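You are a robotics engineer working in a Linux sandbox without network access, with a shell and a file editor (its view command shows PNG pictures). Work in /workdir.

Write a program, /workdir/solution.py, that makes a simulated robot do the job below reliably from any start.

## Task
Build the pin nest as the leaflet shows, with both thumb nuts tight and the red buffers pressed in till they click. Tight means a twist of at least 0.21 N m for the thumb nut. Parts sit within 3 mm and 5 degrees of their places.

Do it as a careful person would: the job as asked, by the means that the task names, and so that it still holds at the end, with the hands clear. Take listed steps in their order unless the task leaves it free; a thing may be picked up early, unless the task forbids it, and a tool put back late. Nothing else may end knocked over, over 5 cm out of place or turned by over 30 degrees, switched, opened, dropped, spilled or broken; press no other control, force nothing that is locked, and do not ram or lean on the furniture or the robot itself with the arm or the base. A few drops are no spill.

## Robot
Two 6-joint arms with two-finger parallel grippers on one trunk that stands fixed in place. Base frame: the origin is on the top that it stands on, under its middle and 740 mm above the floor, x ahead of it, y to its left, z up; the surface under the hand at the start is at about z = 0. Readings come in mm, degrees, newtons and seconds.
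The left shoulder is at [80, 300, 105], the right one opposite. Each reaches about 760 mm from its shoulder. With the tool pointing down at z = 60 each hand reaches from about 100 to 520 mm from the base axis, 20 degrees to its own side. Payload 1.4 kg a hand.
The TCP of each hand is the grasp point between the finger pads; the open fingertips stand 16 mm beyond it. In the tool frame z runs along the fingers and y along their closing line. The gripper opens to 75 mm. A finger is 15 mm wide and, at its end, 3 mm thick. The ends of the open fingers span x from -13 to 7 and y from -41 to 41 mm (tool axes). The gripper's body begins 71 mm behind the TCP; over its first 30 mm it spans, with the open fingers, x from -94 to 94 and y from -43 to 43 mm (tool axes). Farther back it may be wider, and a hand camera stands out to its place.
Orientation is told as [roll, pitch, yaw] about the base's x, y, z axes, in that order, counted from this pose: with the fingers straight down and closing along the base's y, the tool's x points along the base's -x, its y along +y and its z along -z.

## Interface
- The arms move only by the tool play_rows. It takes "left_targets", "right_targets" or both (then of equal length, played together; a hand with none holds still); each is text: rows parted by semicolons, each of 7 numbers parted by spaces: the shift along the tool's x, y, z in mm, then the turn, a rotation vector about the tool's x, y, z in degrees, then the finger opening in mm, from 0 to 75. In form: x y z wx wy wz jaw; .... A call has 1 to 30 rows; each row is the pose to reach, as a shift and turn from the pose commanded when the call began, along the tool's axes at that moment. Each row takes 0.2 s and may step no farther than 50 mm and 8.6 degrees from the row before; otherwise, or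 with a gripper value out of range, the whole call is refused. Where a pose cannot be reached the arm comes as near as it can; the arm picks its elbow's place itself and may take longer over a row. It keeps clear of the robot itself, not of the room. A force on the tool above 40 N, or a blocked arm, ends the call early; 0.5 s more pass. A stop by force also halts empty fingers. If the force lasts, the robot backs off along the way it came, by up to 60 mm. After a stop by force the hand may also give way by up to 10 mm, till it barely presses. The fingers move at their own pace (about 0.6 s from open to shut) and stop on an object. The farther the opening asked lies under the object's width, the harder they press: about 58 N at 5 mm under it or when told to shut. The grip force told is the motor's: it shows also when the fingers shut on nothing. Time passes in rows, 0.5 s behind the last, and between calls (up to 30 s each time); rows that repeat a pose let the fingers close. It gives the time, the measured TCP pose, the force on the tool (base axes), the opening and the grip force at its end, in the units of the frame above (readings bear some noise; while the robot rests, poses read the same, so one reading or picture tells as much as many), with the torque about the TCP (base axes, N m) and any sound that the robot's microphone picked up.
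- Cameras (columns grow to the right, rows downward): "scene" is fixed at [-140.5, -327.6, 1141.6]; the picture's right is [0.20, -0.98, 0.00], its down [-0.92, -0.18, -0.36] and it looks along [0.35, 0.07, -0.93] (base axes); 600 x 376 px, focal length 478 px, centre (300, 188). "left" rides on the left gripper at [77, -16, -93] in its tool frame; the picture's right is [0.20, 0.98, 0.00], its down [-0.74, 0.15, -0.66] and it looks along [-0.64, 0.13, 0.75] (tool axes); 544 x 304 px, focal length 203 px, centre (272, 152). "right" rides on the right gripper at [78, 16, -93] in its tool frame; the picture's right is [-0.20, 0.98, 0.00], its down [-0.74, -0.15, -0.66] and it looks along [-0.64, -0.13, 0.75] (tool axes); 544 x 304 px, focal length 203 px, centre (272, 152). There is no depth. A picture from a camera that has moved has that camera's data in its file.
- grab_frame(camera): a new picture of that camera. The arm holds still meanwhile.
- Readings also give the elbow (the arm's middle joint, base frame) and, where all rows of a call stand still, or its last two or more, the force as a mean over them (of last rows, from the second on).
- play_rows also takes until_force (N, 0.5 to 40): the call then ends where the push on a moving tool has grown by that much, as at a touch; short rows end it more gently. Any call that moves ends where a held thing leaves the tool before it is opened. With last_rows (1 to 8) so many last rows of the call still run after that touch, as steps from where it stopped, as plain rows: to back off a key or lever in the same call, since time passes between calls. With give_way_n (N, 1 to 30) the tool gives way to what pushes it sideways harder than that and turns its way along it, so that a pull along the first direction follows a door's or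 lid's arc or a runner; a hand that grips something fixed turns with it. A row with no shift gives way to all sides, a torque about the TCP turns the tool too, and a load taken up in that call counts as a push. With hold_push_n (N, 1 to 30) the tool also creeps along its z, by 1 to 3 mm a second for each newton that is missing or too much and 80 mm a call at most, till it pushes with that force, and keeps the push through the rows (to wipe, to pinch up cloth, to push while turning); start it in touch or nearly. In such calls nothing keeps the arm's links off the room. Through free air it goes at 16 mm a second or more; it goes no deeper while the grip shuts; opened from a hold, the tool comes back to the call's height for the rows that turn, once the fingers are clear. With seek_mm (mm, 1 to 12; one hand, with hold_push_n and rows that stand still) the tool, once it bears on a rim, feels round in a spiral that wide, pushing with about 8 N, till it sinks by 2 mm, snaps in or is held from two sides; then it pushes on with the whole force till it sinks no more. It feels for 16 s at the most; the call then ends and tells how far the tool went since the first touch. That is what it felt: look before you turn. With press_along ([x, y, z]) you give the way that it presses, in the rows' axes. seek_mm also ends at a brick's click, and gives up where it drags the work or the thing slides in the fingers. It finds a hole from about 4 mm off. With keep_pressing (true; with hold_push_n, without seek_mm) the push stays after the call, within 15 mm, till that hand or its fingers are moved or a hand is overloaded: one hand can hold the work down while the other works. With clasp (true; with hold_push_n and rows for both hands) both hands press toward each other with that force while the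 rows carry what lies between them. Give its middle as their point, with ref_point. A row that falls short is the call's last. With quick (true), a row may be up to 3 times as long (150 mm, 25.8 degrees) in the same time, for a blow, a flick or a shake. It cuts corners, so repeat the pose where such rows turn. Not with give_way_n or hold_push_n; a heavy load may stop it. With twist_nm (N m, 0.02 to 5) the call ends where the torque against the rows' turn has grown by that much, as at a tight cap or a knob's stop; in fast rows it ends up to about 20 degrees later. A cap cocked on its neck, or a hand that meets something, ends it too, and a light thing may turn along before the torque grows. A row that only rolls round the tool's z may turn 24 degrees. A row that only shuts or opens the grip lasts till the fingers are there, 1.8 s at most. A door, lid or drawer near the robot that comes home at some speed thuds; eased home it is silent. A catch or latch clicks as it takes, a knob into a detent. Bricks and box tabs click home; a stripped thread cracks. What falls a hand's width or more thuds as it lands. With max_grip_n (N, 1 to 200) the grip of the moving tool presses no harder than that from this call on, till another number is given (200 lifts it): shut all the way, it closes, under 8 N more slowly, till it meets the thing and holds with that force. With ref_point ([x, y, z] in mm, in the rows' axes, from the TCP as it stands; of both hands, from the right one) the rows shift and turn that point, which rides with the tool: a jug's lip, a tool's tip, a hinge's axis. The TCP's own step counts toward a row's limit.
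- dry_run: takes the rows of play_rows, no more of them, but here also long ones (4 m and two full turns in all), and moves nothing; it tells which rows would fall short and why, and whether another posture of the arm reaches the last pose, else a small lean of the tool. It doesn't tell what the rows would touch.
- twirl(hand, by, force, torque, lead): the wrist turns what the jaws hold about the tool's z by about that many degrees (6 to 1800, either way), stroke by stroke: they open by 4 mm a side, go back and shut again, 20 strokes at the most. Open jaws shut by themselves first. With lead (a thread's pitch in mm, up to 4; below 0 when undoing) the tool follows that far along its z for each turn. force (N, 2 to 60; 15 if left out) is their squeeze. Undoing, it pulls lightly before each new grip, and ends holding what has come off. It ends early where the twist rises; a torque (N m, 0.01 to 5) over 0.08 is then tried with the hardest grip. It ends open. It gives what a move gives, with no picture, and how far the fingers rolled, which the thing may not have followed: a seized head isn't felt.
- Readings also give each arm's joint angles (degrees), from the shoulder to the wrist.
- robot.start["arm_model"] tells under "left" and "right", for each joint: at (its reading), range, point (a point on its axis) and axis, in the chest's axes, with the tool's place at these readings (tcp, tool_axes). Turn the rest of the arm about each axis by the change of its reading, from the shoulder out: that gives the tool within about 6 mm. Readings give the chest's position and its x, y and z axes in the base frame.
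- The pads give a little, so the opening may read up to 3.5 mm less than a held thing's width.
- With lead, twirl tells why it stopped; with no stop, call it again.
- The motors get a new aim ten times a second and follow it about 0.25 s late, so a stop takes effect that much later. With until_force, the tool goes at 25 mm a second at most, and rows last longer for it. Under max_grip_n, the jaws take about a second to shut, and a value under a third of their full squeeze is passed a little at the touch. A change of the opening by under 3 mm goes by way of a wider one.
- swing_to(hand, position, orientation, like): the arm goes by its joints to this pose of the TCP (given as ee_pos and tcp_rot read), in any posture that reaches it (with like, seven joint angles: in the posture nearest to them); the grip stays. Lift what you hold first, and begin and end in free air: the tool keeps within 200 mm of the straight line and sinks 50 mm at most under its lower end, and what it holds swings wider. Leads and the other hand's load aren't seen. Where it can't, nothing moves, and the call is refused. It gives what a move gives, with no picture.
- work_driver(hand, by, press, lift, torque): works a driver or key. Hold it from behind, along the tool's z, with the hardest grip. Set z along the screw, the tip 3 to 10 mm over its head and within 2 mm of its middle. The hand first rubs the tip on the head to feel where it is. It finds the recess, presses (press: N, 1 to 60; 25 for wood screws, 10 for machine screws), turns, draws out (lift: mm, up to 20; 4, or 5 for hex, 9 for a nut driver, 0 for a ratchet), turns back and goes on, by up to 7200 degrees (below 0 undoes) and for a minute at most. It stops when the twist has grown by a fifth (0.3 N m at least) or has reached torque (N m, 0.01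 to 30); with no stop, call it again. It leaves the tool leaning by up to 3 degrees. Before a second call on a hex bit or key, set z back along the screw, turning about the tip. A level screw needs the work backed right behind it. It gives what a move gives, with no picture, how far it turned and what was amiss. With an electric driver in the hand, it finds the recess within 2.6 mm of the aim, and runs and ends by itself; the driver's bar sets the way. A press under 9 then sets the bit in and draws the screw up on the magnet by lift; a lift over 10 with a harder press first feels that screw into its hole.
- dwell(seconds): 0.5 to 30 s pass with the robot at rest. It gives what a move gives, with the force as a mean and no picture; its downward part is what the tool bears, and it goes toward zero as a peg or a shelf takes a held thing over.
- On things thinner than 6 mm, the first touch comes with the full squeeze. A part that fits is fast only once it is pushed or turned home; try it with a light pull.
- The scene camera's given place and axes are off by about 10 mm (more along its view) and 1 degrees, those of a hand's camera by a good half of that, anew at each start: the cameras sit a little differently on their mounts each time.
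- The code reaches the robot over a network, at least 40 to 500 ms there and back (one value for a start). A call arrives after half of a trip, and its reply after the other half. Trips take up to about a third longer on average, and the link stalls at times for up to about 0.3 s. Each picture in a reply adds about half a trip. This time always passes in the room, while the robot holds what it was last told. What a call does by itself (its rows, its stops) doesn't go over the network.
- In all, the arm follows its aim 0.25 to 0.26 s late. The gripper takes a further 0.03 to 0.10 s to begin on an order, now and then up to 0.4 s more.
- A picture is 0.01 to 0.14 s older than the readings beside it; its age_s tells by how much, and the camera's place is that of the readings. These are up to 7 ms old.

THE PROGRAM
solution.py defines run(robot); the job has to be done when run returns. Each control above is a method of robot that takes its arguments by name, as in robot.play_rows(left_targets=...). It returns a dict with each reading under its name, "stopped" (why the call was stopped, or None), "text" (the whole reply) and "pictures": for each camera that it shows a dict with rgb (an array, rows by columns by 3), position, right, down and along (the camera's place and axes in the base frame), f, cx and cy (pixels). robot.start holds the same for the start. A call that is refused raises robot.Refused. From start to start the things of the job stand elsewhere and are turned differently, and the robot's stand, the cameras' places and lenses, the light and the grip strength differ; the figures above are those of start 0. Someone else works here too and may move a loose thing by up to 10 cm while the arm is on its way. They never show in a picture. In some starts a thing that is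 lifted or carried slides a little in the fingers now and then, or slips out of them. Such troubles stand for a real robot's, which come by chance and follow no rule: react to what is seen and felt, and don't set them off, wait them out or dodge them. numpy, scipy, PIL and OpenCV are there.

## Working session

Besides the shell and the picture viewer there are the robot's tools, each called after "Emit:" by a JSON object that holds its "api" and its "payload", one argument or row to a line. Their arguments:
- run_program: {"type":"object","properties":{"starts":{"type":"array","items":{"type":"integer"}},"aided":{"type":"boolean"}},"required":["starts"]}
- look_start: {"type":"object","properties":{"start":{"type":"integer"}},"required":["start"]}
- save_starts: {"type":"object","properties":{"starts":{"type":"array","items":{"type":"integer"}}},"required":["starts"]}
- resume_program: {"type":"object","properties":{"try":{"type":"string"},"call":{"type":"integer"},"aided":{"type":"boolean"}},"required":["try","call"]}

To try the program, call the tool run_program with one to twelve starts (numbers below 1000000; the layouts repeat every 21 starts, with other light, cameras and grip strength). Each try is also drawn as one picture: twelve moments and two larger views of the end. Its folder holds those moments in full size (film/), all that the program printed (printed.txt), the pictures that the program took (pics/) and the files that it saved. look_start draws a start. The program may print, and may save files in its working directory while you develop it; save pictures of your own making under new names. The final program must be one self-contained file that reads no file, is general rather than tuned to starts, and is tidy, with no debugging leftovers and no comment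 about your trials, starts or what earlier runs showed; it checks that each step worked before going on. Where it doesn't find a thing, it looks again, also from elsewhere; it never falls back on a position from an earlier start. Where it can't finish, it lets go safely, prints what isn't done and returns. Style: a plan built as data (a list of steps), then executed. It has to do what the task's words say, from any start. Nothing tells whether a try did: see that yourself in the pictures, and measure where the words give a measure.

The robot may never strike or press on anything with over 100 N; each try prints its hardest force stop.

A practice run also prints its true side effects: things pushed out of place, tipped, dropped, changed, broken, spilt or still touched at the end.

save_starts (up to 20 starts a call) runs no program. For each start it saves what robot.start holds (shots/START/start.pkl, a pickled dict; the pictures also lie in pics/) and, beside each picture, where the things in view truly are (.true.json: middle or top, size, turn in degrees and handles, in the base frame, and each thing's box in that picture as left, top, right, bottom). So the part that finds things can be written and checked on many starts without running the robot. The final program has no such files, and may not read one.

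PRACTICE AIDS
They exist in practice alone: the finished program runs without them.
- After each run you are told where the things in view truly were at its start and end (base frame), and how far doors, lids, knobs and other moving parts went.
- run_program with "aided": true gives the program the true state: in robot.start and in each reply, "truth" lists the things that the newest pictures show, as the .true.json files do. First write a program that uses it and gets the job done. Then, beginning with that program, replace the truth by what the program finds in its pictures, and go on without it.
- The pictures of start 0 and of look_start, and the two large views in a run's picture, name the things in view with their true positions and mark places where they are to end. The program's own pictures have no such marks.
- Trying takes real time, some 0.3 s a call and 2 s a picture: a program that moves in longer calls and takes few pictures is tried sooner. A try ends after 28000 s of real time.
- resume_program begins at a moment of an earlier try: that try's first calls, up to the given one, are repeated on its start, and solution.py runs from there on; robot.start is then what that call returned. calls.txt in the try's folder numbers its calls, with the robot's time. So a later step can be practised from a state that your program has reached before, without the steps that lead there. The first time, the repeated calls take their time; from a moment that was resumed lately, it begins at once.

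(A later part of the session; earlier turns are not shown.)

```bash
cd /workdir; cat src/g_*.py
```

```text
# ---------------------------------------------------------------- moving a hand

FRICTION_LAG = np.array([0.45, 0.95, 0.85, 0.68, 0.78, 0.85])
STIFFNESS = np.array([80, 80, 80, 10, 10, 10]) * DEG
LEAST_MOVE = np.array([0.1, 0.12, 0.12, 0.14, 0.14, 0.3])
WEIGHTS = {PIN: 3.1, KEEPER: 2.0, SLEEVE: 0.2, NUT: 0.2, BUFFER: 0.05}


@cache
def finger_points(jaw):
    points = []
    for z in (16, 12, 8, 4, 0, -6, -12, -20, -28, -38, -50, -62):
        far = np.interp(z, (-62, -38, 13, 16), (-58, -54, -8, -6))
        thickness = np.interp(z, (-52, -12, 16), (25, 7.5, 3))
        for x in np.linspace(far, 6.7, int((6.7 - far) / 6) + 2):
            outer = 3 + (thickness - 3) * np.interp(x, (far, far / 2), (0.4, 1))
            points += [(x, way * (jaw / 2 + y), z) for way in (-1, 1) for y in (0, outer)]
    return np.array(points)


def body_points(side):
    rails = itertools.product(np.linspace(-92, 6, 8), np.linspace(-48, 48, 8), [-69])
    camera = itertools.product((62, 80, 97), -side * np.array([-4, 16, 36]), (-83, -105, -125))
    barrel = [ring_points((-44, 0, z), 46, 20)[:, :3] for z in (-100, -135, -170, -205)]
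    return np.vstack([list(rails), list(camera), *barrel])


class Hand:
    """One arm. Poses given to it and told by it are true ones; it allows for friction and for the arm's errors."""

    def __init__(self, robot, name):
        self.robot, self.name, self.side = robot, name, SIDES[name]
        self.command = tool_reading(robot.start, name)
        self.model = ArmModel(self.side, inverse(self.command) @ camera_reading(robot.start["pictures"][name]))
        self.reply, self.reading, self.play = robot.start, joints_for(self.side, self.command), np.zeros(6)
        self.lags = np.array([-FRICTION_LAG, 0 * FRICTION_LAG, FRICTION_LAG])
        self.jaw, self.held, self.grip = 75.0, None, None
        self.body = body_points(self.side)

    @property
    def joints(self):
        return self.reading + self.play

    @property
    def tool(self):
        return self.model.tool(self.joints)

    @property
    def opening(self):
        return self.reply[self.name + "_gripper_width"]

    @property
    def gripping(self):
        return self.opening > 5

    def note(self, reply):
        reading = joints_for(self.side, tool_reading(reply, self.name))
        self.play = np.clip(self.play - (reading - self.reading), -BACKLASH, BACKLASH)
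        self.reply, self.reading = reply, reading

    def send(self, commands, **options):
        """Play commanded poses as rows."""
        for first in range(0, len(commands), 30):
            batch = commands[first:first + 30]
            steps = [step_between(pose(), inverse(self.command) @ command) for command in batch]
            rows = ";".join(" ".join(f"{value:.3f}" for value in (*step, self.jaw)) for step in steps)
            self.note(self.robot.play_rows(**{self.name + "_targets": rows}, **options))
            self.command, stopped = batch[-1], self.reply["stopped"]
            if stopped:
                self.take_over()
                raise Trouble(stopped)
            if self.held is not None and not self.gripping:
                raise Trouble(f"the {self.held.kind} has left the fingers")

    def take_over(self):
        """After a move that the robot has ended by itself, command the present pose so that the command is known again."""
        self.command = tool_reading(self.reply, self.name)
        angles = Rotation.from_matrix(self.command[:3, :3] @ FINGERS_DOWN).as_euler("xyz", degrees=True)
        self.note(self.robot.swing_to(hand=self.name, position=self.command[:3, 3].tolist(), orientation=angles.tolist()))

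    def between(self, start, end, pace):
        """Joint angles from start to end, no more than `pace` mm a row apart."""
        whole = step_between(tool_at(self.side, start), tool_at(self.side, end))
        for count in itertools.count(max(int(length(whole[:3]) / pace), 1)):
            path = np.linspace(start, end, count + 1)
            tools = [tool_at(self.side, joints) for joints in path]
            steps = np.array([step_between(a, b) for a, b in zip(tools, tools[1:])])
            if length(steps[:, :3]).max() <= pace and length(steps[:, 3:]).max() <= min(pace / 2, 7.5):
                return list(path[1:])

    def slopes(self, joints, point):
        """How a point of the hand moves, in mm for a degree of each joint."""
        places = [out_of(self.model.tool(joints + 0.1 * row), point) for row in np.eye(7, 6, -1)]
        return (np.array(places[1:]) - places[0]).T / 0.1

    def strain(self, joints, point, force):
        """How far the joints must be told beyond where they are to push with a force at a point of the hand."""
        return force @ self.slopes(joints, point) / DEG / 1000 / STIFFNESS

    def aim(self, joints, way):
        """The command that brings the joints to these angles when they come the given way, with their load."""
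        edges = np.where(np.abs(way) > LEAST_MOVE, np.sign(way), 0).astype(int) + 1
        aim = joints - self.play * (edges == 1) + self.lags[edges, range(6)]
        if self.held is not None:
            shape = self.held.shape
            aim += self.strain(joints, out_of(self.grip, shape.height / 2 * UP), WEIGHTS[shape] * UP)
        return aim

    def run(self, aims, pace=42, rest=2):
        """Command the joint angles one after the other, and the last for some more rows."""
        path = [joints_for(self.side, self.command)]
        for aim in aims:
            path += self.between(path[-1], aim, pace)
        self.send([tool_at(self.side, joints) for joints in path[1:] + path[-1:] * rest])

    def follow(self, waypoints, pace=42, rest=2, pause=0):
        """Go through the given joint angles, leading each joint by its friction."""
        aims = [self.aim(end, end - start) for start, end in zip([self.joints, *waypoints], waypoints)]
        self.run([aim for aim in aims[:-1] for _ in range(1 + pause)] + aims[-1:], pace, rest)

    def shift(self, step):
        """Turn the joints a little in free air, and learn from it how far each one trails."""
        start, told = self.joints, np.abs(step) > LEAST_MOVE
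        self.run([self.aim(start + step, step)], 10)
        short = (start + step - self.joints).clip(-0.6, 0.6) * told
        self.lags[[0, 2]] += np.where([step < 0, step > 0], 0.65, 0.25) * short
        self.lags[1] = (self.lags[0] + self.lags[2]) / 2

    def line_to(self, goal, spacing=12):
        """Joint angles along a straight line of the tool."""
        start, step = self.tool, step_between(self.tool, goal)
        count = int(max(length(step[:3]) / spacing, length(step[3:]) / 4)) + 1
        path = [self.model.joints(nudged(start, step * k / count)) for k in range(1, count + 1)]
        if min(map(joint_room, path)) < 0.5:
            raise Trouble(f"the {self.name} hand cannot go there in a straight line")
        return path

    def slide(self, goal, pace=20):
        self.follow(self.line_to(goal), pace)

    def rise(self, height):
        """Go straight up by this much, or as far as the arm reaches."""
        goals = [raised(self.tool, share * height) for share in (1, 0.7, 0.4)]
        self.slide(next((goal for goal in goals if joint_room(self.model.joints(goal)) > 1), goals[-1]))

    def settle(self, goal, point, tolerance=1.5, tries=3):
        """Work the joints out of their friction till a point of the hand is where it should be."""
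        wanted = self.model.joints(goal)
        for _ in range(tries):
            print("   settle", out_of(goal, point) - out_of(self.tool, point), wanted - self.joints)  #D
            if length(out_of(goal, point) - out_of(self.tool, point)) < tolerance:
                break
            self.shift(wanted - self.joints)

    def landing(self, point, target):
        """The turns of the shoulder's pitch and of the wrist that take a point of the hand to a target."""
        step = np.zeros(6)
        step[[1, 3, 4]] = np.linalg.solve(self.slopes(self.joints, point)[:, [1, 3, 4]], target - out_of(self.tool, point))
        return step

    def trim(self, point, target, tries=4):
        """Turn the wrist till the shoulder alone would set a point of the hand down on the target."""
        for _ in range(tries):
            step = self.landing(point, target) * [0, 0, 0, 1, 1, 0]
            print("   trim", step[3:5], self.lags[[0, 2], 3:5].T.ravel())  #D
            if np.abs(step).max() < 0.17:
                break
            self.shift(step)

    def land(self, point, target, wobble=()):
        """Lower a point of the hand to a target by the shoulder alone; a wobble of the wrist eases it into a hole."""
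        step = self.landing(point, target) * [0, 1, 0, 0, 0, 0]
        aim = self.aim(self.joints + step, step)
        circle = [aim + [0, 0, 0, *(size * rot_z(60 * k)[:2, 0]), 0] for k, size in enumerate(wobble)]
        self.run([*self.between(joints_for(self.side, self.command), aim, 5), aim, *circle, aim], rest=1)

    def reach_down(self, point, target):
        """Bring a point of the hand, which is a little over a target in free air, right onto it."""
        self.trim(point, target, 2)
        self.land(point, target)
        for _ in range(2):
            step = self.landing(point, target)
            if length(out_of(self.tool, point) - target) > 2:
                self.shift(step)

    def press(self, goal, point, force, pace=8):
        """Go down to a pose in a straight line, then bear down at a point of the hand without bending the wrist."""
        path = self.line_to(goal, 6)
        aims = [self.aim(end, path[-1] - self.joints) for end in path]
        self.run([*aims, aims[-1] + self.strain(path[-1], point, -force * UP)], pace)

    def set_jaw(self, opening, **options):
        self.jaw = opening
        self.send([self.command], **options)

    def wait(self, seconds):
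        self.run([], rest=round(seconds / 0.2))

    def points(self, joints, jaw, load=None):
        """Points on the hand, on its wrist and on what it carries."""
        tool = self.model.tool(joints)
        _, elbow, wrist, knuckle = arm_chain(self.side, joints)[1]
        links = np.linspace(elbow, wrist, 6)[2:, None] + 38 * np.array([[1, 0, 0], [-1, 0, 0], [0, 1, 0], [0, -1, 0], [0, 0, -1]])
        own = [finger_points(round(jaw)), self.body] + ([] if load is None else [load])
        return np.vstack([out_of(tool, np.vstack(own)), links.reshape(-1, 3)])

    def load(self):
        return None if self.held is None else out_of(self.grip, self.held.shape.skin)

    def grab(self):
        frame = self.robot.grab_frame(camera=self.name)["pictures"][self.name]
        self.reading = joints_for(self.side, camera_reading(frame) @ inverse(self.model.told_mount))
        return frame, self.joints, self.opening

    def look(self):
        frame, joints, jaw = self.grab()
        return View(frame, self.model, joints, jaw)


SURVEY = ([(swing, -12, 98, 76, 66, 90) for swing in (-105, -65, -25, 15, 50)]
          + [(swing, 0, 92, 82, 90, 0) for swing in (55, 0, -55)]
          + [(swing, -5, 90, 81, 115, -90) for swing in (-60, -20, 20, 60)])
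PARKED = np.array([-20.0, -12, 98, 76, 90, 0])
```

```bash
cd /workdir; cat src/i_*.py
```

```text
# ---------------------------------------------------------------- handling parts

FULL_GRIP = 200
WOBBLE = (0.8, 1, 1.2, 1.3, 1.4, 1.4, 1.2, 1, 0.6)


def stood_up(place, foot):
    """The same pose turned upright by the shortest way, with its foot at the given point."""
    axis = np.cross(place[:3, 2], UP)
    return pose(foot, rot_vector(unit(axis) * lean_of(place)) @ place[:3, :3])


def pads_in(grip, shape):
    """The point between the pads at which they bear on a part, in the tool's frame."""
    return out_of(grip, (0, TAB_GRIP * (shape is KEEPER), HOLDS[shape].height))


class Workshop:
    """The two hands and the scene; one hand works at a time while the other is parked."""

    def __init__(self, robot):
        self.robot = robot
        self.hands = [Hand(robot, name) for name in SIDES]
        self.hand = self.hands[0]
        self.scene = Scene([hand.model for hand in self.hands])

    # -- going about

    def park(self, hand):
        if np.abs(hand.joints - PARKED).max() > 5:
            hand.follow(find_way(hand, self.scene, PARKED), rest=0, pause=1)

    def use(self, hand):
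        if hand is not self.hand:
            self.park(self.hand)
        self.hand = hand

    def travel(self, tool):
        self.hand.follow(find_way(self.hand, self.scene, self.hand.model.joints(tool)), pause=1)

    # -- looking

    def sweep_table(self, hand):
        """Pictures of all the table round one arm."""
        self.use(hand)
        self.park(hand)
        hand.jaw, shots = 75.0, []
        for joints in SURVEY:
            hand.follow([np.array(joints, float)])
            shots.append(hand.grab())
        hand.follow([PARKED], rest=0)
        return shots

    def look_round(self):
        """Calibrate the arms and find everything on the table."""
        for hand in self.hands:
            hand.follow([np.array([hand.joints[0], -5, 90, 78, 90, 0]), PARKED], rest=0)
        views = []
        for hand in self.hands:
            shots = self.sweep_table(hand)
            hand.model.fit_mount([frame for frame, _, _ in shots], hand.opening)
            views += [View(frame, hand.model, joints, jaw) for frame, joints, jaw in shots]
        if not self.scene.calibrate(views):
            raise Trouble("the base is not in sight")
        self.scene.take_stock(views)
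        self.scene.map_clutter(views)

    def search(self, point):
        """Look for parts round a point, and all over the table if that leaves one missing."""
        hand, scene, views = self.hand, self.scene, []
        for tool in viewpoints(hand, scene, point):
            self.travel(tool)
            hand.set_jaw(75.0)
            views.append(hand.look())
        dump("search", self, views, point)  #D
        scene.take_stock(views, length((FINE.points - point)[..., :2]) < 180)
        print("   searched", point, len(views), "missing", scene.missing())  #D
        if scene.missing():
            for hand in self.hands:
                views += [View(frame, hand.model, joints, jaw) for frame, joints, jaw in self.sweep_table(hand)]
            dump("sweep", self, views, point)  #D
            scene.take_stock(views)
            print("   swept; missing", scene.missing())  #D

    def see_part(self, thing, reach=9):
        """Update where a loose part is from a new picture."""
        view, others = self.hand.look(), self.scene.besides(thing)
        shifts = table_shifts(reach, 1.5)
        scores = np.nan_to_num(view.shifted_scores(thing.shape, thing.pose, shifts)) - length(shifts) / 100
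        start = nudged(thing.pose, np.r_[shifts[scores.argmax()], 0, 0, 0])
        doubt = resting_doubt(thing.pose, reach / 2) + view.doubt_at(thing.place)
        fit = fit_outline([view], thing.shape, thing.pose, doubt, (3, 3, 2, 2), others, start)
        trace("part", view, thing.shape, fit, thing.pose, others)  #D
        if fit.score < 0.45:
            raise Trouble(f"the {thing.kind} is not where it was")
        thing.pose = fit.pose

    def see_base(self, view):
        """Where the base is in this view."""
        base = self.scene.base
        others = self.scene.besides(base)
        fit = fit_outline([view], BASE, base.pose, 4 * view.doubt_at(base.place), (6, 4, 3, 2, 2), others)
        trace("base", view, BASE, fit, base.pose, others)  #D
        if fit.score < 0.5:
            raise Trouble("the base is not where it was")
        return fit.pose

    def see_held(self, view, shift=1.5, sink=2.5, slides=(0,), turns=(0,), others=()):
        """Update where the held part sits in the fingers, in which it may have slid down or turned by the given amounts."""
        hand = self.hand
        tool, thing = hand.tool, hand.held
        pads = out_of(tool, pads_in(hand.grip, thing.shape) if len(turns) < 5 else out_of(hand.grip, PIN_PIVOT))
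        axes = np.kron(np.eye(2), tool[:3, :3])
        slack = axes @ spread(0.1, 0.1, 0.1, 0.7, 4, 1) @ axes.T + spread(shift, shift, sink, 0, 0, 0)
        fits = []
        for slide, turn in itertools.product(slides, turns):
            guess = pose(pads - slide * UP, rot_vector(turn * tool[:3, 1])) @ pose(-pads) @ tool @ hand.grip
            to_part = lever(guess[:3, 3] - pads + slide * UP)
            fit = fit_outline([view], thing.shape, guess, to_part @ slack @ to_part.T, (8, 6, 4, 3, 2, 2), others)
            fits.append((0.04 * (slide > 0) + 0.04 * (turn != 0) - fit.score, fit))
        fit = cheapest(fits, None)[1]
        trace("held", view, thing.shape, fit, tool @ hand.grip, others)  #D
        if fit.score < 0.45:
            raise Trouble(f"the {thing.kind} is not in the fingers as it was")
        hand.grip, thing.pose = inverse(tool) @ fit.pose, fit.pose

    def see_carried(self, view):
        self.see_held(view, slides=(0, 5, 10), turns=(0, 10, -10))

    # -- taking and putting down

    def pick(self, thing, tool):
        hand, hold = self.hand, HOLDS[thing.shape]
        grip = inverse(tool) @ thing.pose
        pads = pads_in(grip, thing.shape)
        hand.jaw = hold.opening
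        self.travel(raised(tool, hold.hover))
        thing.misses += 1
        self.see_part(thing)
        above = raised(thing.pose @ inverse(grip), 7)
        hand.slide(above)
        hand.settle(above, pads, 4)
        self.see_part(thing, 3)
        target = out_of(thing.pose @ inverse(grip), pads)
        hand.reach_down(pads, target)
        print("   off by", out_of(hand.tool, pads) - target)  #D
        hand.set_jaw(0, max_grip_n=FULL_GRIP)
        print("   width", hand.opening, hand.reply[hand.name + "_gripper_force"])  #D
        if abs(hand.opening + 1 - hold.width) > 3.5:
            raise Trouble(f"the fingers missed the {thing.kind}")
        hand.held, hand.grip = thing, inverse(hand.tool) @ thing.pose
        hand.grip[1, 3] -= pads_in(hand.grip, thing.shape)[1]
        self.see_held(hand.look(), 1.5, 0.5)
        thing.misses -= 1
        print("   grip", hand.grip[:3, 3], tilt_in(hand.grip))  #D

    def let_go(self, opening, rise):
        hand = self.hand
        hand.held.pose, hand.held = hand.tool @ hand.grip, None
        hand.set_jaw(opening)
        hand.rise(rise)

    def swing_upright(self):
        """Ease the grip on a pin that was taken lying, so that its own weight turns it foot down."""
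        hand = self.hand
        way = np.sign(tilt_in(hand.grip))
        tilt = -18 if way > 0 else 35
        tool = choose_swing(hand, self.scene, tilt)
        self.travel(tool)
        self.see_carried(hand.look())
        for force in (3.5, 2.5, 1.5):
            hand.set_jaw(0, max_grip_n=force)
            hand.slide(tool @ pose(axes=rot_y(-tilt)), 8)
            hand.wait(3)
            print("   eased to", hand.reply[hand.name + "_gripper_force"])  #D
            hand.set_jaw(0, max_grip_n=FULL_GRIP)
            self.see_held(hand.look(), 2, 2, turns=-way * np.arange(0, abs(tilt_in(hand.grip)) + 30, 8))
            print("   swung to", tilt_in(hand.grip), "lean", lean_of(hand.held.pose), into(hand.grip, [0, 0, 7]))  #D
            if way * tilt_in(hand.grip) < 18 + 8 * way:
                break

    def put_down(self, tool):
        hand = self.hand
        thing, hold = hand.held, HOLDS[hand.held.shape]
        place = tool @ hand.grip
        self.travel(raised(tool, 25))
        self.see_carried(hand.look())
        pads = pads_in(hand.grip, thing.shape)
        goal = place @ inverse(hand.grip)
        hand.slide(raised(goal, 6), 10)
        hand.settle(raised(goal, 6), pads, 2)
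        hand.press(raised(goal, -1), pads, WEIGHTS[thing.shape] + 1)
        self.let_go(hold.opening, hold.hover)
        lean = min(KINDS[thing.kind].leans if thing.kind in KINDS else [0], key=lambda lean: abs(lean - lean_of(place)))
        thing.pose = pose(thing.middle * [1, 1, 0], rot_z(heading(place[:3, 2] if lean else place[:3, 0]))) @ resting(thing.shape, lean)
        self.see_part(thing)

    def fetch(self, seat):
        """Get a part for a seat into a hand that can put it there; tells the tool's pose at the seat."""
        for _ in range(5):
            if self.hand.held is None:
                hand, thing, tool = choose_part(self.hands, self.scene, seat)
                self.use(hand)
                self.pick(thing, tool)
            hand = self.hand
            if hand.held.shape is PIN and abs(tilt_in(hand.grip)) > 48:
                self.swing_upright()
            stance = seat_stance(hand, self.scene, seat, hand.grip)
            if stance.tool is not None:
                return stance.tool
            self.put_down(choose_relay(hand, self.hands, self.scene, seat))
        raise Trouble(f"the {seat.kind} cannot be brought to its place")

    # -- fitting

    def sight(self, seat, carried=False):
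        """Look at the held part and the base; tells the point at which the part's foot enters its seat."""
        view = self.hand.look()
        if carried:
            self.see_carried(view)
        else:
            self.see_held(view, 0.7, 0.7)
        entry = out_of(self.see_base(view), (*seat.spot, seat.entry))
        print("   foot from entry", self.hand.held.place - entry, self.hand.held.pose[:2, 2] / DEG)  #D
        return entry

    def engage(self, seat, depth):
        """Fetch a part and bring its foot into the mouth of its hole or over the top of its stud; tells that point."""
        tool = self.fetch(seat)
        hand = self.hand
        thing = hand.held
        self.travel(raised(tool, SAFE_HEIGHT - seat.rest))
        entry = self.sight(seat, carried=True)
        for _ in range(5):
            goal = stood_up(thing.pose, entry + 5 * UP) @ inverse(hand.grip)
            hand.slide(goal, 14)
            hand.settle(goal, hand.grip[:3, 3], 2.5)
            entry = self.sight(seat)
            foot = hand.grip[:3, 3]
            hand.trim(foot, entry)
            hand.land(foot, entry - 11 * UP, WOBBLE)
            print("   landed", out_of(hand.tool, foot) - entry)  #D
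            entry = self.sight(seat)
            miss = thing.place - entry
            if miss[2] < -depth and length(miss[:2]) < min(-miss[2] * 0.7, 4.5):
                return entry
            hand.rise(6)
        raise Trouble(f"the {thing.kind} does not find its place")

    def lower(self, seat, entry, force):
        hand = self.hand
        goal = stood_up(hand.tool @ hand.grip, entry - (seat.entry - seat.rest) * UP) @ inverse(hand.grip)
        hand.press(goal, hand.grip[:3, 3], force)
        print("   lowered", out_of(hand.tool, hand.grip[:3, 3]) - entry, extra(hand.reply))  #D

    def confirm(self, seat, thing):
        """Check in a new picture that a part sits in its seat."""
        view = self.hand.look()
        thing.pose = self.scene.base.pose @ pose((*seat.spot, seat.rest))
        seen = self.see_base(view) @ pose((*seat.spot, seat.rest))
        others = self.scene.besides(thing)
        fit = fit_outline([view], thing.shape, seen, spread(0.5, 0.5, 3, 1.5, 1.5, 0.3), (5, 4, 3, 2, 2), others)
        trace("seated", view, thing.shape, fit, seen, others)  #D
        if fit.score < 0.4 or length(step_between(raised(seen, 1), fit.pose)[:3]) > 2.8:
            raise Trouble(f"the {thing.kind} does not sit in its place")
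        self.scene.fitted[seat] = thing

    def fit_loosely(self, seat):
        entry = self.engage(seat, 2.5)
        thing = self.hand.held
        self.lower(seat, entry, WEIGHTS[thing.shape] + 2)
        self.let_go(HOLDS[thing.shape].width + 7, 45)
        self.confirm(seat, thing)

    def fit_keeper(self, seat):
        """Lower the keeper over the pins, whose cones lead it, and on over the studs."""
        tool = self.fetch(seat)
        hand, scene = self.hand, self.scene
        keeper = hand.held
        self.travel(raised(tool, SAFE_HEIGHT + 6 - seat.rest))
        for height in (seat.entry + 6, seat.entry - 4):
            view = hand.look()
            self.see_held(view, slides=(0, 3), turns=(0, 6, -6), others=scene.named("brass pin", "steel pin"))
            place = turned_like(self.see_base(view), keeper.pose, 180)
            print("   keeper from place", step_between(place, keeper.pose))  #D
            goal = raised(place, height) @ inverse(hand.grip)
            hand.slide(goal, 10)
            hand.settle(goal, hand.grip[:3, 3], 2)
        save(self, "k.pkl")  #D
        hand.press(raised(place, seat.rest) @ inverse(hand.grip), hand.grip[:3, 3], WEIGHTS[KEEPER] + 2, 4)
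        view = hand.look()
        self.see_held(view, turns=(0, 6, -6), others=scene.named("brass pin", "steel pin"))
        print("   keeper from place", step_between(turned_like(self.see_base(view), keeper.pose, 180), keeper.pose))  #D
        tell(self, "keeper")  #D
        save(self, "k2.pkl")  #D
        self.let_go(HOLDS[KEEPER].opening, 60)
        self.confirm(seat, keeper)
        tell(self, "keeper")  #D

    # -- when a step has gone wrong

    def recover(self, seat):
        """Get the hand free and empty, and find out where the parts near it now are."""
        hand = self.hand
        point = hand.tool[:3, 3]
        if hand.held is not None and not hand.gripping:
            self.scene.things.remove(hand.held)
            hand.held = None
        if hand.held is None:
            hand.set_jaw(min(hand.opening + 8, 75))
        hand.rise(max(110 - point[2], 10))
        if hand.held is not None:
            self.put_down(choose_relay(hand, self.hands, self.scene, seat))
        self.search(point)


# Where a part goes on the base, and the heights at which its foot meets its hole or stud and comes to rest.
Seat = namedtuple("Seat", "kind spot entry rest")
Step = namedtuple("Step", "name action seat")
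PIN_PIVOT = 43 * UP
PLAN = [
    Step("brass pin", Workshop.fit_loosely, Seat("brass pin", PIN_PLACES[0], 18, 6)),
    *[Step(f"steel pin {k}", Workshop.fit_loosely, Seat("steel pin", spot, 18, 6)) for k, spot in enumerate(PIN_PLACES[1:], 1)],
    *[Step(f"sleeve {k}", Workshop.fit_loosely, Seat("sleeve", spot, 48, 18)) for k, spot in enumerate(STUD_PLACES, 1)],
    Step("keeper", Workshop.fit_keeper, Seat("keeper", (0, 0), 62, 30)),
]
```

```bash
cd /workdir; cat src/c_*.py src/d_*.py
```

```text
# ---------------------------------------------------------------- pictures and outline fitting

RAY_STEPS = np.array([1.5, 3, 5, 8, 11, 15, 20, 25, 31, 38, 45, 53, 62, 72, 85, 100])[:, None, None]
Fit = namedtuple("Fit", "pose information score seen")


def sample(image, pixels):
    return cv2.remap(image, pixels.astype(np.float32), None, cv2.INTER_LINEAR, borderMode=cv2.BORDER_REPLICATE)


def tint_of(rgb):
    """Warmth, greenness and lightness of each pixel, such that the wooden table reads 1, 0, 0."""
    red, green, blue = np.moveaxis(np.log(cv2.GaussianBlur(rgb.astype(np.float32), (0, 0), 0.7) + 6), 2, 0)
    tint = np.stack([red - blue, green - (red + blue) / 2, (red + green + blue) / 3], -1)
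    woody = tint[(np.abs(tint[..., 0] - 0.55) < 0.27) & (np.abs(tint[..., 1] - 0.05) < 0.1) & (tint[..., 2] > 4)]
    wood = np.median(woody, 0) if len(woody) > 4000 else (0.5, 0.05, 4.75)
    tint[..., 0] /= wood[0]
    tint[..., 1] -= wood[1] * tint[..., 0]
    tint[..., 2] -= wood[2]
    return tint


def unlike_wood(tint):
    warmth, green = tint[..., 0], tint[..., 1]
    return np.maximum(np.maximum((0.85 - warmth) / 0.3, (warmth - 1.5) / 0.5), np.abs(green) / 0.08 - 1).clip(0, 1)


class Picture:
    """A camera picture with the pose of its camera and a mask of what the gripper leaves free."""

    def __init__(self, rgb, focal, camera, dark_inside=False):
        self.rgb, self.focal, self.camera, self.dark_inside = rgb, focal, camera, dark_inside
        self.centre = (np.array(rgb.shape[1::-1]) - 1) / 2
        smooth = cv2.GaussianBlur(16 * np.sqrt(rgb.astype(np.float32)), (0, 0), 0.7)
        self.slopes = [cv2.Sobel(smooth, cv2.CV_32F, *order) / 8 for order in ((1, 0), (0, 1))]
        self.free = np.zeros(rgb.shape[:2], np.uint8)
        self.free[2:-2, 2:-2] = 1
        self.tint = tint_of(rgb)

    @property
    def eye(self):
        return self.camera[:3, 3]

    def project(self, points):
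        local = into(self.camera, points)
        return local[..., :2] / np.maximum(local[..., 2:], 1e-3) * self.focal + self.centre

    def shows(self, pixels):
        rows, columns = self.free.shape
        pixels = (pixels + 0.5).clip(0, [columns - 1, rows - 1]).astype(int)
        return self.free[pixels[..., 1], pixels[..., 0]] > 0

    def mask_gripper(self, side, tool, jaw):
        corners = self.project(out_of(tool, finger_corners(side, jaw))).astype(np.int32)
        rows, columns = self.free.shape
        body = np.array([[88, 304], [88, 262], [165, 236], [465, 236], [465, 304]], np.int32)
        if side > 0:
            body[:, 0] = columns - 1 - body[:, 0]
        covered = np.zeros_like(self.free)
        for polygon in (body, corners[[0, 1, 2, 3, 6, 5, 4]], corners[[7, 8, 9, 10, 11, 14, 13, 12]]):
            cv2.fillPoly(covered, [polygon], 1)
        for base, far in (corners[[3, 6]], corners[[11, 14]]):
            cv2.fillConvexPoly(covered, np.array([base, far, (far[0], rows), (base[0], rows)], np.int32), 1)
        self.free &= 1 - cv2.dilate(covered, np.ones((5, 5), np.uint8))

    def contour(self, shape, place):
        """The edge points of a shape that face the camera, with their pixels and normals."""
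        eye = into(place, self.eye)
        edges = shape.edges(eye)
        if shape.reach:
            rays = edges[:, :3] + RAY_STEPS * unit(eye - edges[:, :3])
            edges = edges[shape.distance(rays).min(0) > -0.6]
        points = out_of(place, edges[:, :3])
        pixels = self.project(points)
        along = unit(self.project(points + 0.1 * edges[:, 3:] @ place[:3, :3].T) - pixels)
        return points, pixels, along[:, ::-1] * [1, -1]

    def outline(self, shape, place, others=()):
        """The part of a contour that nothing covers, and its share of the whole."""
        points, pixels, normals = self.contour(shape, place)
        clear = self.shows(pixels)
        sight = unit(self.eye - place[:3, 3])
        for other in others if clear.any() else ():
            offset = other.middle - place[:3, 3]
            if length(offset - np.clip(offset @ sight, 0, 100) * sight) < shape.reach + other.shape.reach:
                clear &= other.distance(points + RAY_STEPS * unit(self.eye - points)).min(0) > 0.5
        return points[clear], pixels[clear], normals[clear], clear.mean()

    @cached_property
    def line_maps(self):
        """For eight directions, how clearly an edge runs that way near each pixel; -1 where nothing is shown."""
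        along = [length(self.slopes[0] * np.cos(a) + self.slopes[1] * np.sin(a)) for a in np.arange(8) * np.pi / 8]
        clarity = [np.clip((along[k] - 0.7 * along[k - 4] - 1) / 6, 0, 1) for k in range(8)]
        cross = cv2.getStructuringElement(cv2.MORPH_CROSS, (3, 3))
        return np.int8([np.where(self.free, 100 * cv2.dilate(one.astype(np.float32), cross), -1) for one in clarity])

    def shifted_scores(self, shape, place, shifts):
        """How much of a contour lies on edges for each shift of it; NaN where too little is shown."""
        points, _, normals = self.contour(shape, place)
        keep = slice(None, None, max(len(points) // 60, 1))
        directions = np.round(np.arctan2(normals[keep, 1], normals[keep, 0]) * 8 / np.pi).astype(int) % 8
        pixels = (self.project(points[keep] + shifts[:, None]) + 0.5).clip(0, 2 * self.centre).astype(int)
        values = self.line_maps[directions, pixels[..., 1], pixels[..., 0]]
        shown = (values >= 0).sum(1)
        return np.where(shown > 0.55 * len(directions), values.clip(0).sum(1) / (100 * shown + 300), np.nan)

    def edge_strength(self, pixels, normals):
        """Change of colour across each of the given lines, for pixels of shape (lines, samples, 2)."""
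        across = sum(sample(self.slopes[k], pixels) * normals[:, k, None, None] for k in (0, 1))
        return -across.sum(2) / np.sqrt(3) if self.dark_inside else length(across)

    def nearest_edges(self, pixels, normals, reach):
        """Offset along each normal to the most likely edge, and that edge's strength."""
        offsets = np.arange(-reach - 0.5, reach + 0.6, 0.5)
        strength = self.edge_strength(pixels[:, None] + normals[:, None] * offsets[:, None], normals)
        before, here, after = strength[:, :-2], strength[:, 1:-1], strength[:, 2:]
        peaks = np.where((here > before) & (here >= after), np.maximum(here, 0), 0)
        best = (np.sqrt(peaks) * np.exp(-0.5 * (offsets[1:-1] / reach) ** 2)).argmax(1)
        a, b, c, peak = (values[np.arange(len(best)), best] for values in (before, here, after, peaks))
        return offsets[best + 1] + 0.25 * ((a - c) / np.minimum(a - 2 * b + c, -1e-6)).clip(-1, 1), peak

    def sensitivity(self, points, normals, origin):
        """How far each edge point moves along its normal for a step of its shape about `origin`."""
        local = into(self.camera, points)
        depth = local[:, 2:]
        pull = np.hstack([normals, -np.sum(normals * local[:, :2], 1, keepdims=True) / depth]) * self.focal / depth
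        pull = pull @ self.camera[:3, :3].T
        return np.hstack([pull, np.cross(points - origin, pull) * DEG])


def fit_outline(pictures, shape, guess, doubt, reaches=(4, 3, 2, 2), others=(), start=None):
    """Move a shape from `guess` (covariance `doubt`) till its outline lies on the edges in the pictures."""
    place, prior = guess if start is None else start, np.linalg.inv(doubt)
    for reach in reaches:
        rows, shares = [], []
        for picture in pictures:
            points, pixels, normals, share = picture.outline(shape, place, others)
            shares.append(share)
            if len(points) > 5:
                offsets, strength = picture.nearest_edges(pixels, normals, reach)
                rows.append(np.c_[picture.sensitivity(points, normals, place[:3, 3]), offsets, strength])
        if not rows:
            return Fit(guess, np.zeros((6, 6)), 0.0, 0.0)
        rows = np.vstack(rows)
        slopes, offsets, trust = rows[:, :6], rows[:, 6], np.clip((rows[:, 7] - 1.5) / 7, 0, 1)
        step, astray = np.zeros(6), step_between(guess, place)
        for tolerance in np.array([1, 0.5, 0.3, 0.25]) * reach:
            weights = trust / (1 + ((offsets - slopes @ step) / tolerance) ** 2) / (0.4 * reach) ** 2
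            information = slopes.T @ (slopes * weights[:, None])
            step = np.linalg.solve(information + prior, slopes.T @ (weights * offsets) - prior @ astray)
        place = nudged(place, step)
    score = np.mean(trust * np.exp(-0.5 * ((offsets - slopes @ step) / 0.8) ** 2))
    return Fit(place, information, float(score), float(max(shares)))


def table_shifts(reach, spacing):
    line = np.arange(-reach, reach + 0.01, spacing)
    shifts = np.stack(np.meshgrid(line, line, [0.0]), -1).reshape(-1, 3)
    return shifts[length(shifts) <= reach + 0.01]


# ---------------------------------------------------------------- calibration

BACKLASH = np.array([0.18, 0.06, 0.0, 0.08, 0.12, 0.2])
VIEW_DOUBT = spread(1.0, 1.0, 0.8, 0.2, 0.2, 0.2)
Sighting = namedtuple("Sighting", "view thing relative information")


class ArmModel:
    """Where an arm and its camera truly are for given joint readings.

    The terms are six joint offsets, the shift and tilt of the foot, the sag of four joints
    and the step of the camera on its mount.
    """
    DEVIATIONS = np.array([1, 1, 2, 3, 2, 2.5, 10, 8, 5, 0.7, 0.7, 0.1, 0.25, 0.5, 1, 4, 4, 6, 0.5, 0.5, 0.5])

    def __init__(self, side, mount):
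        self.side, self.told_mount, self.mount = side, mount, mount
        self.terms, self.deviations = np.zeros(21), self.DEVIATIONS.copy()

    def fit_mount(self, frames, jaw):
        """Find the camera on its mount from the outline of the fingers, which is the same in all frames."""
        grey = np.median([np.minimum(frame["rgb"].mean(2), 125) for frame in frames], 0)
        picture = Picture(np.dstack([grey] * 3), frames[0]["f"], self.told_mount, dark_inside=True)
        to_tcp = lever(-self.told_mount[:3, 3])
        fit = fit_outline([picture], Fingers(self.side, jaw), pose(), to_tcp @ spread(*self.DEVIATIONS[15:]) @ to_tcp.T,
                          (18, 14, 10, 6, 4, 3, 2, 2, 2))
        if fit.score > 0.6:
            self.mount = inverse(fit.pose) @ self.told_mount
            self.deviations[15:] = [0.1, 0.1, 0.1, 0.02, 0.02, 0.02]
        return fit.score > 0.6

    def foot(self, terms):
        return pose(arm_foot(self.side) + terms[6:9], rot_x(terms[9]) @ rot_y(terms[10])) @ pose(-arm_foot(self.side))

    def bend(self, torques, terms):
        return terms[:6] + np.r_[0, terms[11:15], 0] * torques

    def tool(self, joints):
        bend = self.bend(weight_torques(self.side, joints), self.terms)
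        return self.foot(self.terms) @ tool_at(self.side, joints + bend)

    def camera(self, joints):
        return self.tool(joints) @ nudged(self.mount, self.terms[15:])

    def joints(self, tool):
        """The readings at which the tool is truly at this pose."""
        true = joints_for(self.side, inverse(self.foot(self.terms)) @ tool)
        return true - self.bend(weight_torques(self.side, true - self.terms[:6]), self.terms)

    def camera_slopes(self, joints):
        """The camera's step per unit of each term."""
        camera, tool = self.camera(joints), self.tool(joints)
        by_joint = np.array([step_between(camera, self.camera(joints + 0.1 * row)) / 0.1 for row in np.eye(6)]).T
        by_foot = lever(camera[:3, 3] - arm_foot(self.side))[:, :5]
        by_sag = (by_joint * weight_torques(self.side, joints))[:, 1:5]
        return np.hstack([by_joint, by_foot, by_sag, np.kron(np.eye(2), tool[:3, :3])])


class View(Picture):
    """A hand camera's picture, tied to the joint readings it was taken at."""

    def __init__(self, frame, model, joints, jaw):
        super().__init__(frame["rgb"], frame["f"], model.camera(joints))
        self.model, self.joints, self.error = model, joints, np.zeros(6)
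        self.mask_gripper(model.side, model.tool(joints), jaw)

    def doubt_at(self, point, doubt=VIEW_DOUBT):
        """What the doubt in the camera's pose means for a thing at this point."""
        to_point = lever(point - self.eye)
        return to_point @ doubt @ to_point.T

    def sighting(self, thing, fit):
        floor = spread(0.3, 0.3, 0.5, 0.1, 0.1, 0.1)
        information = np.linalg.solve(np.eye(6) + fit.information @ floor, fit.information)
        return Sighting(self, thing, inverse(self.camera) @ fit.pose, information)


def resting_prior(thing):
    """What lying on the table says about a thing's pose: its step from there and the information on that."""
    axis = thing.pose[:3, 2]
    tilt = np.cross(UP, axis) / DEG
    height = KEEPER_REST if thing.shape is KEEPER else 0
    if lean_of(thing.pose) > 20:
        return np.zeros(6), np.linalg.inv(spread(30, 30, 5, 10, 10, 10))
    return np.r_[0, 0, thing.place[2] - height, tilt], np.linalg.inv(spread(100, 100, 0.3, 0.1, 0.1, 30))


def adjust(models, sightings, rounds=4):
    """Fit the arms' terms, the views' own errors and the things' poses to all sightings at once."""
    views = list(dict.fromkeys(sighting.view for sighting in sightings))
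    things = list(dict.fromkeys(sighting.thing for sighting in sightings))
    sizes = [21] * len(models) + [6] * (len(views) + len(things))
    slots = dict(zip([*models, *views, *things], np.split(np.arange(sum(sizes)), np.cumsum(sizes)[:-1])))
    for turn in range(rounds):
        normal, pull = np.zeros((sum(sizes), sum(sizes))), np.zeros(sum(sizes))

        def add(owners, slopes, miss, information):
            where = np.concatenate([slots[owner] for owner in owners])
            normal[np.ix_(where, where)] += slopes.T @ information @ slopes
            pull[where] -= slopes.T @ information @ miss

        for model in models:
            add([model], np.eye(21), model.terms, np.diag(model.deviations ** -2.0))
        for view in views:
            add([view], np.eye(6), view.error, np.linalg.inv(VIEW_DOUBT))
        for thing in things:
            add([thing], np.eye(6), *resting_prior(thing))
        camera_slopes = {view: view.model.camera_slopes(view.joints) for view in views}
        for view, thing, relative, information in sightings:
            miss = step_between(thing.pose, view.camera @ relative)
            to_thing = lever(thing.place - view.eye)
            weight = 1 / (1 + miss @ information @ miss / 25) if turn else 1
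            slopes = np.hstack([to_thing @ camera_slopes[view], to_thing, -np.eye(6)])
            add([view.model, view, thing], slopes, miss, weight * information)
        step = np.linalg.solve(normal, pull)
        for model in models:
            model.terms += step[slots[model]]
        for view in views:
            view.error = view.error + step[slots[view]]
            view.camera = nudged(view.model.camera(view.joints), view.error)
        for thing in things:
            thing.pose = nudged(thing.pose, step[slots[thing]])
```

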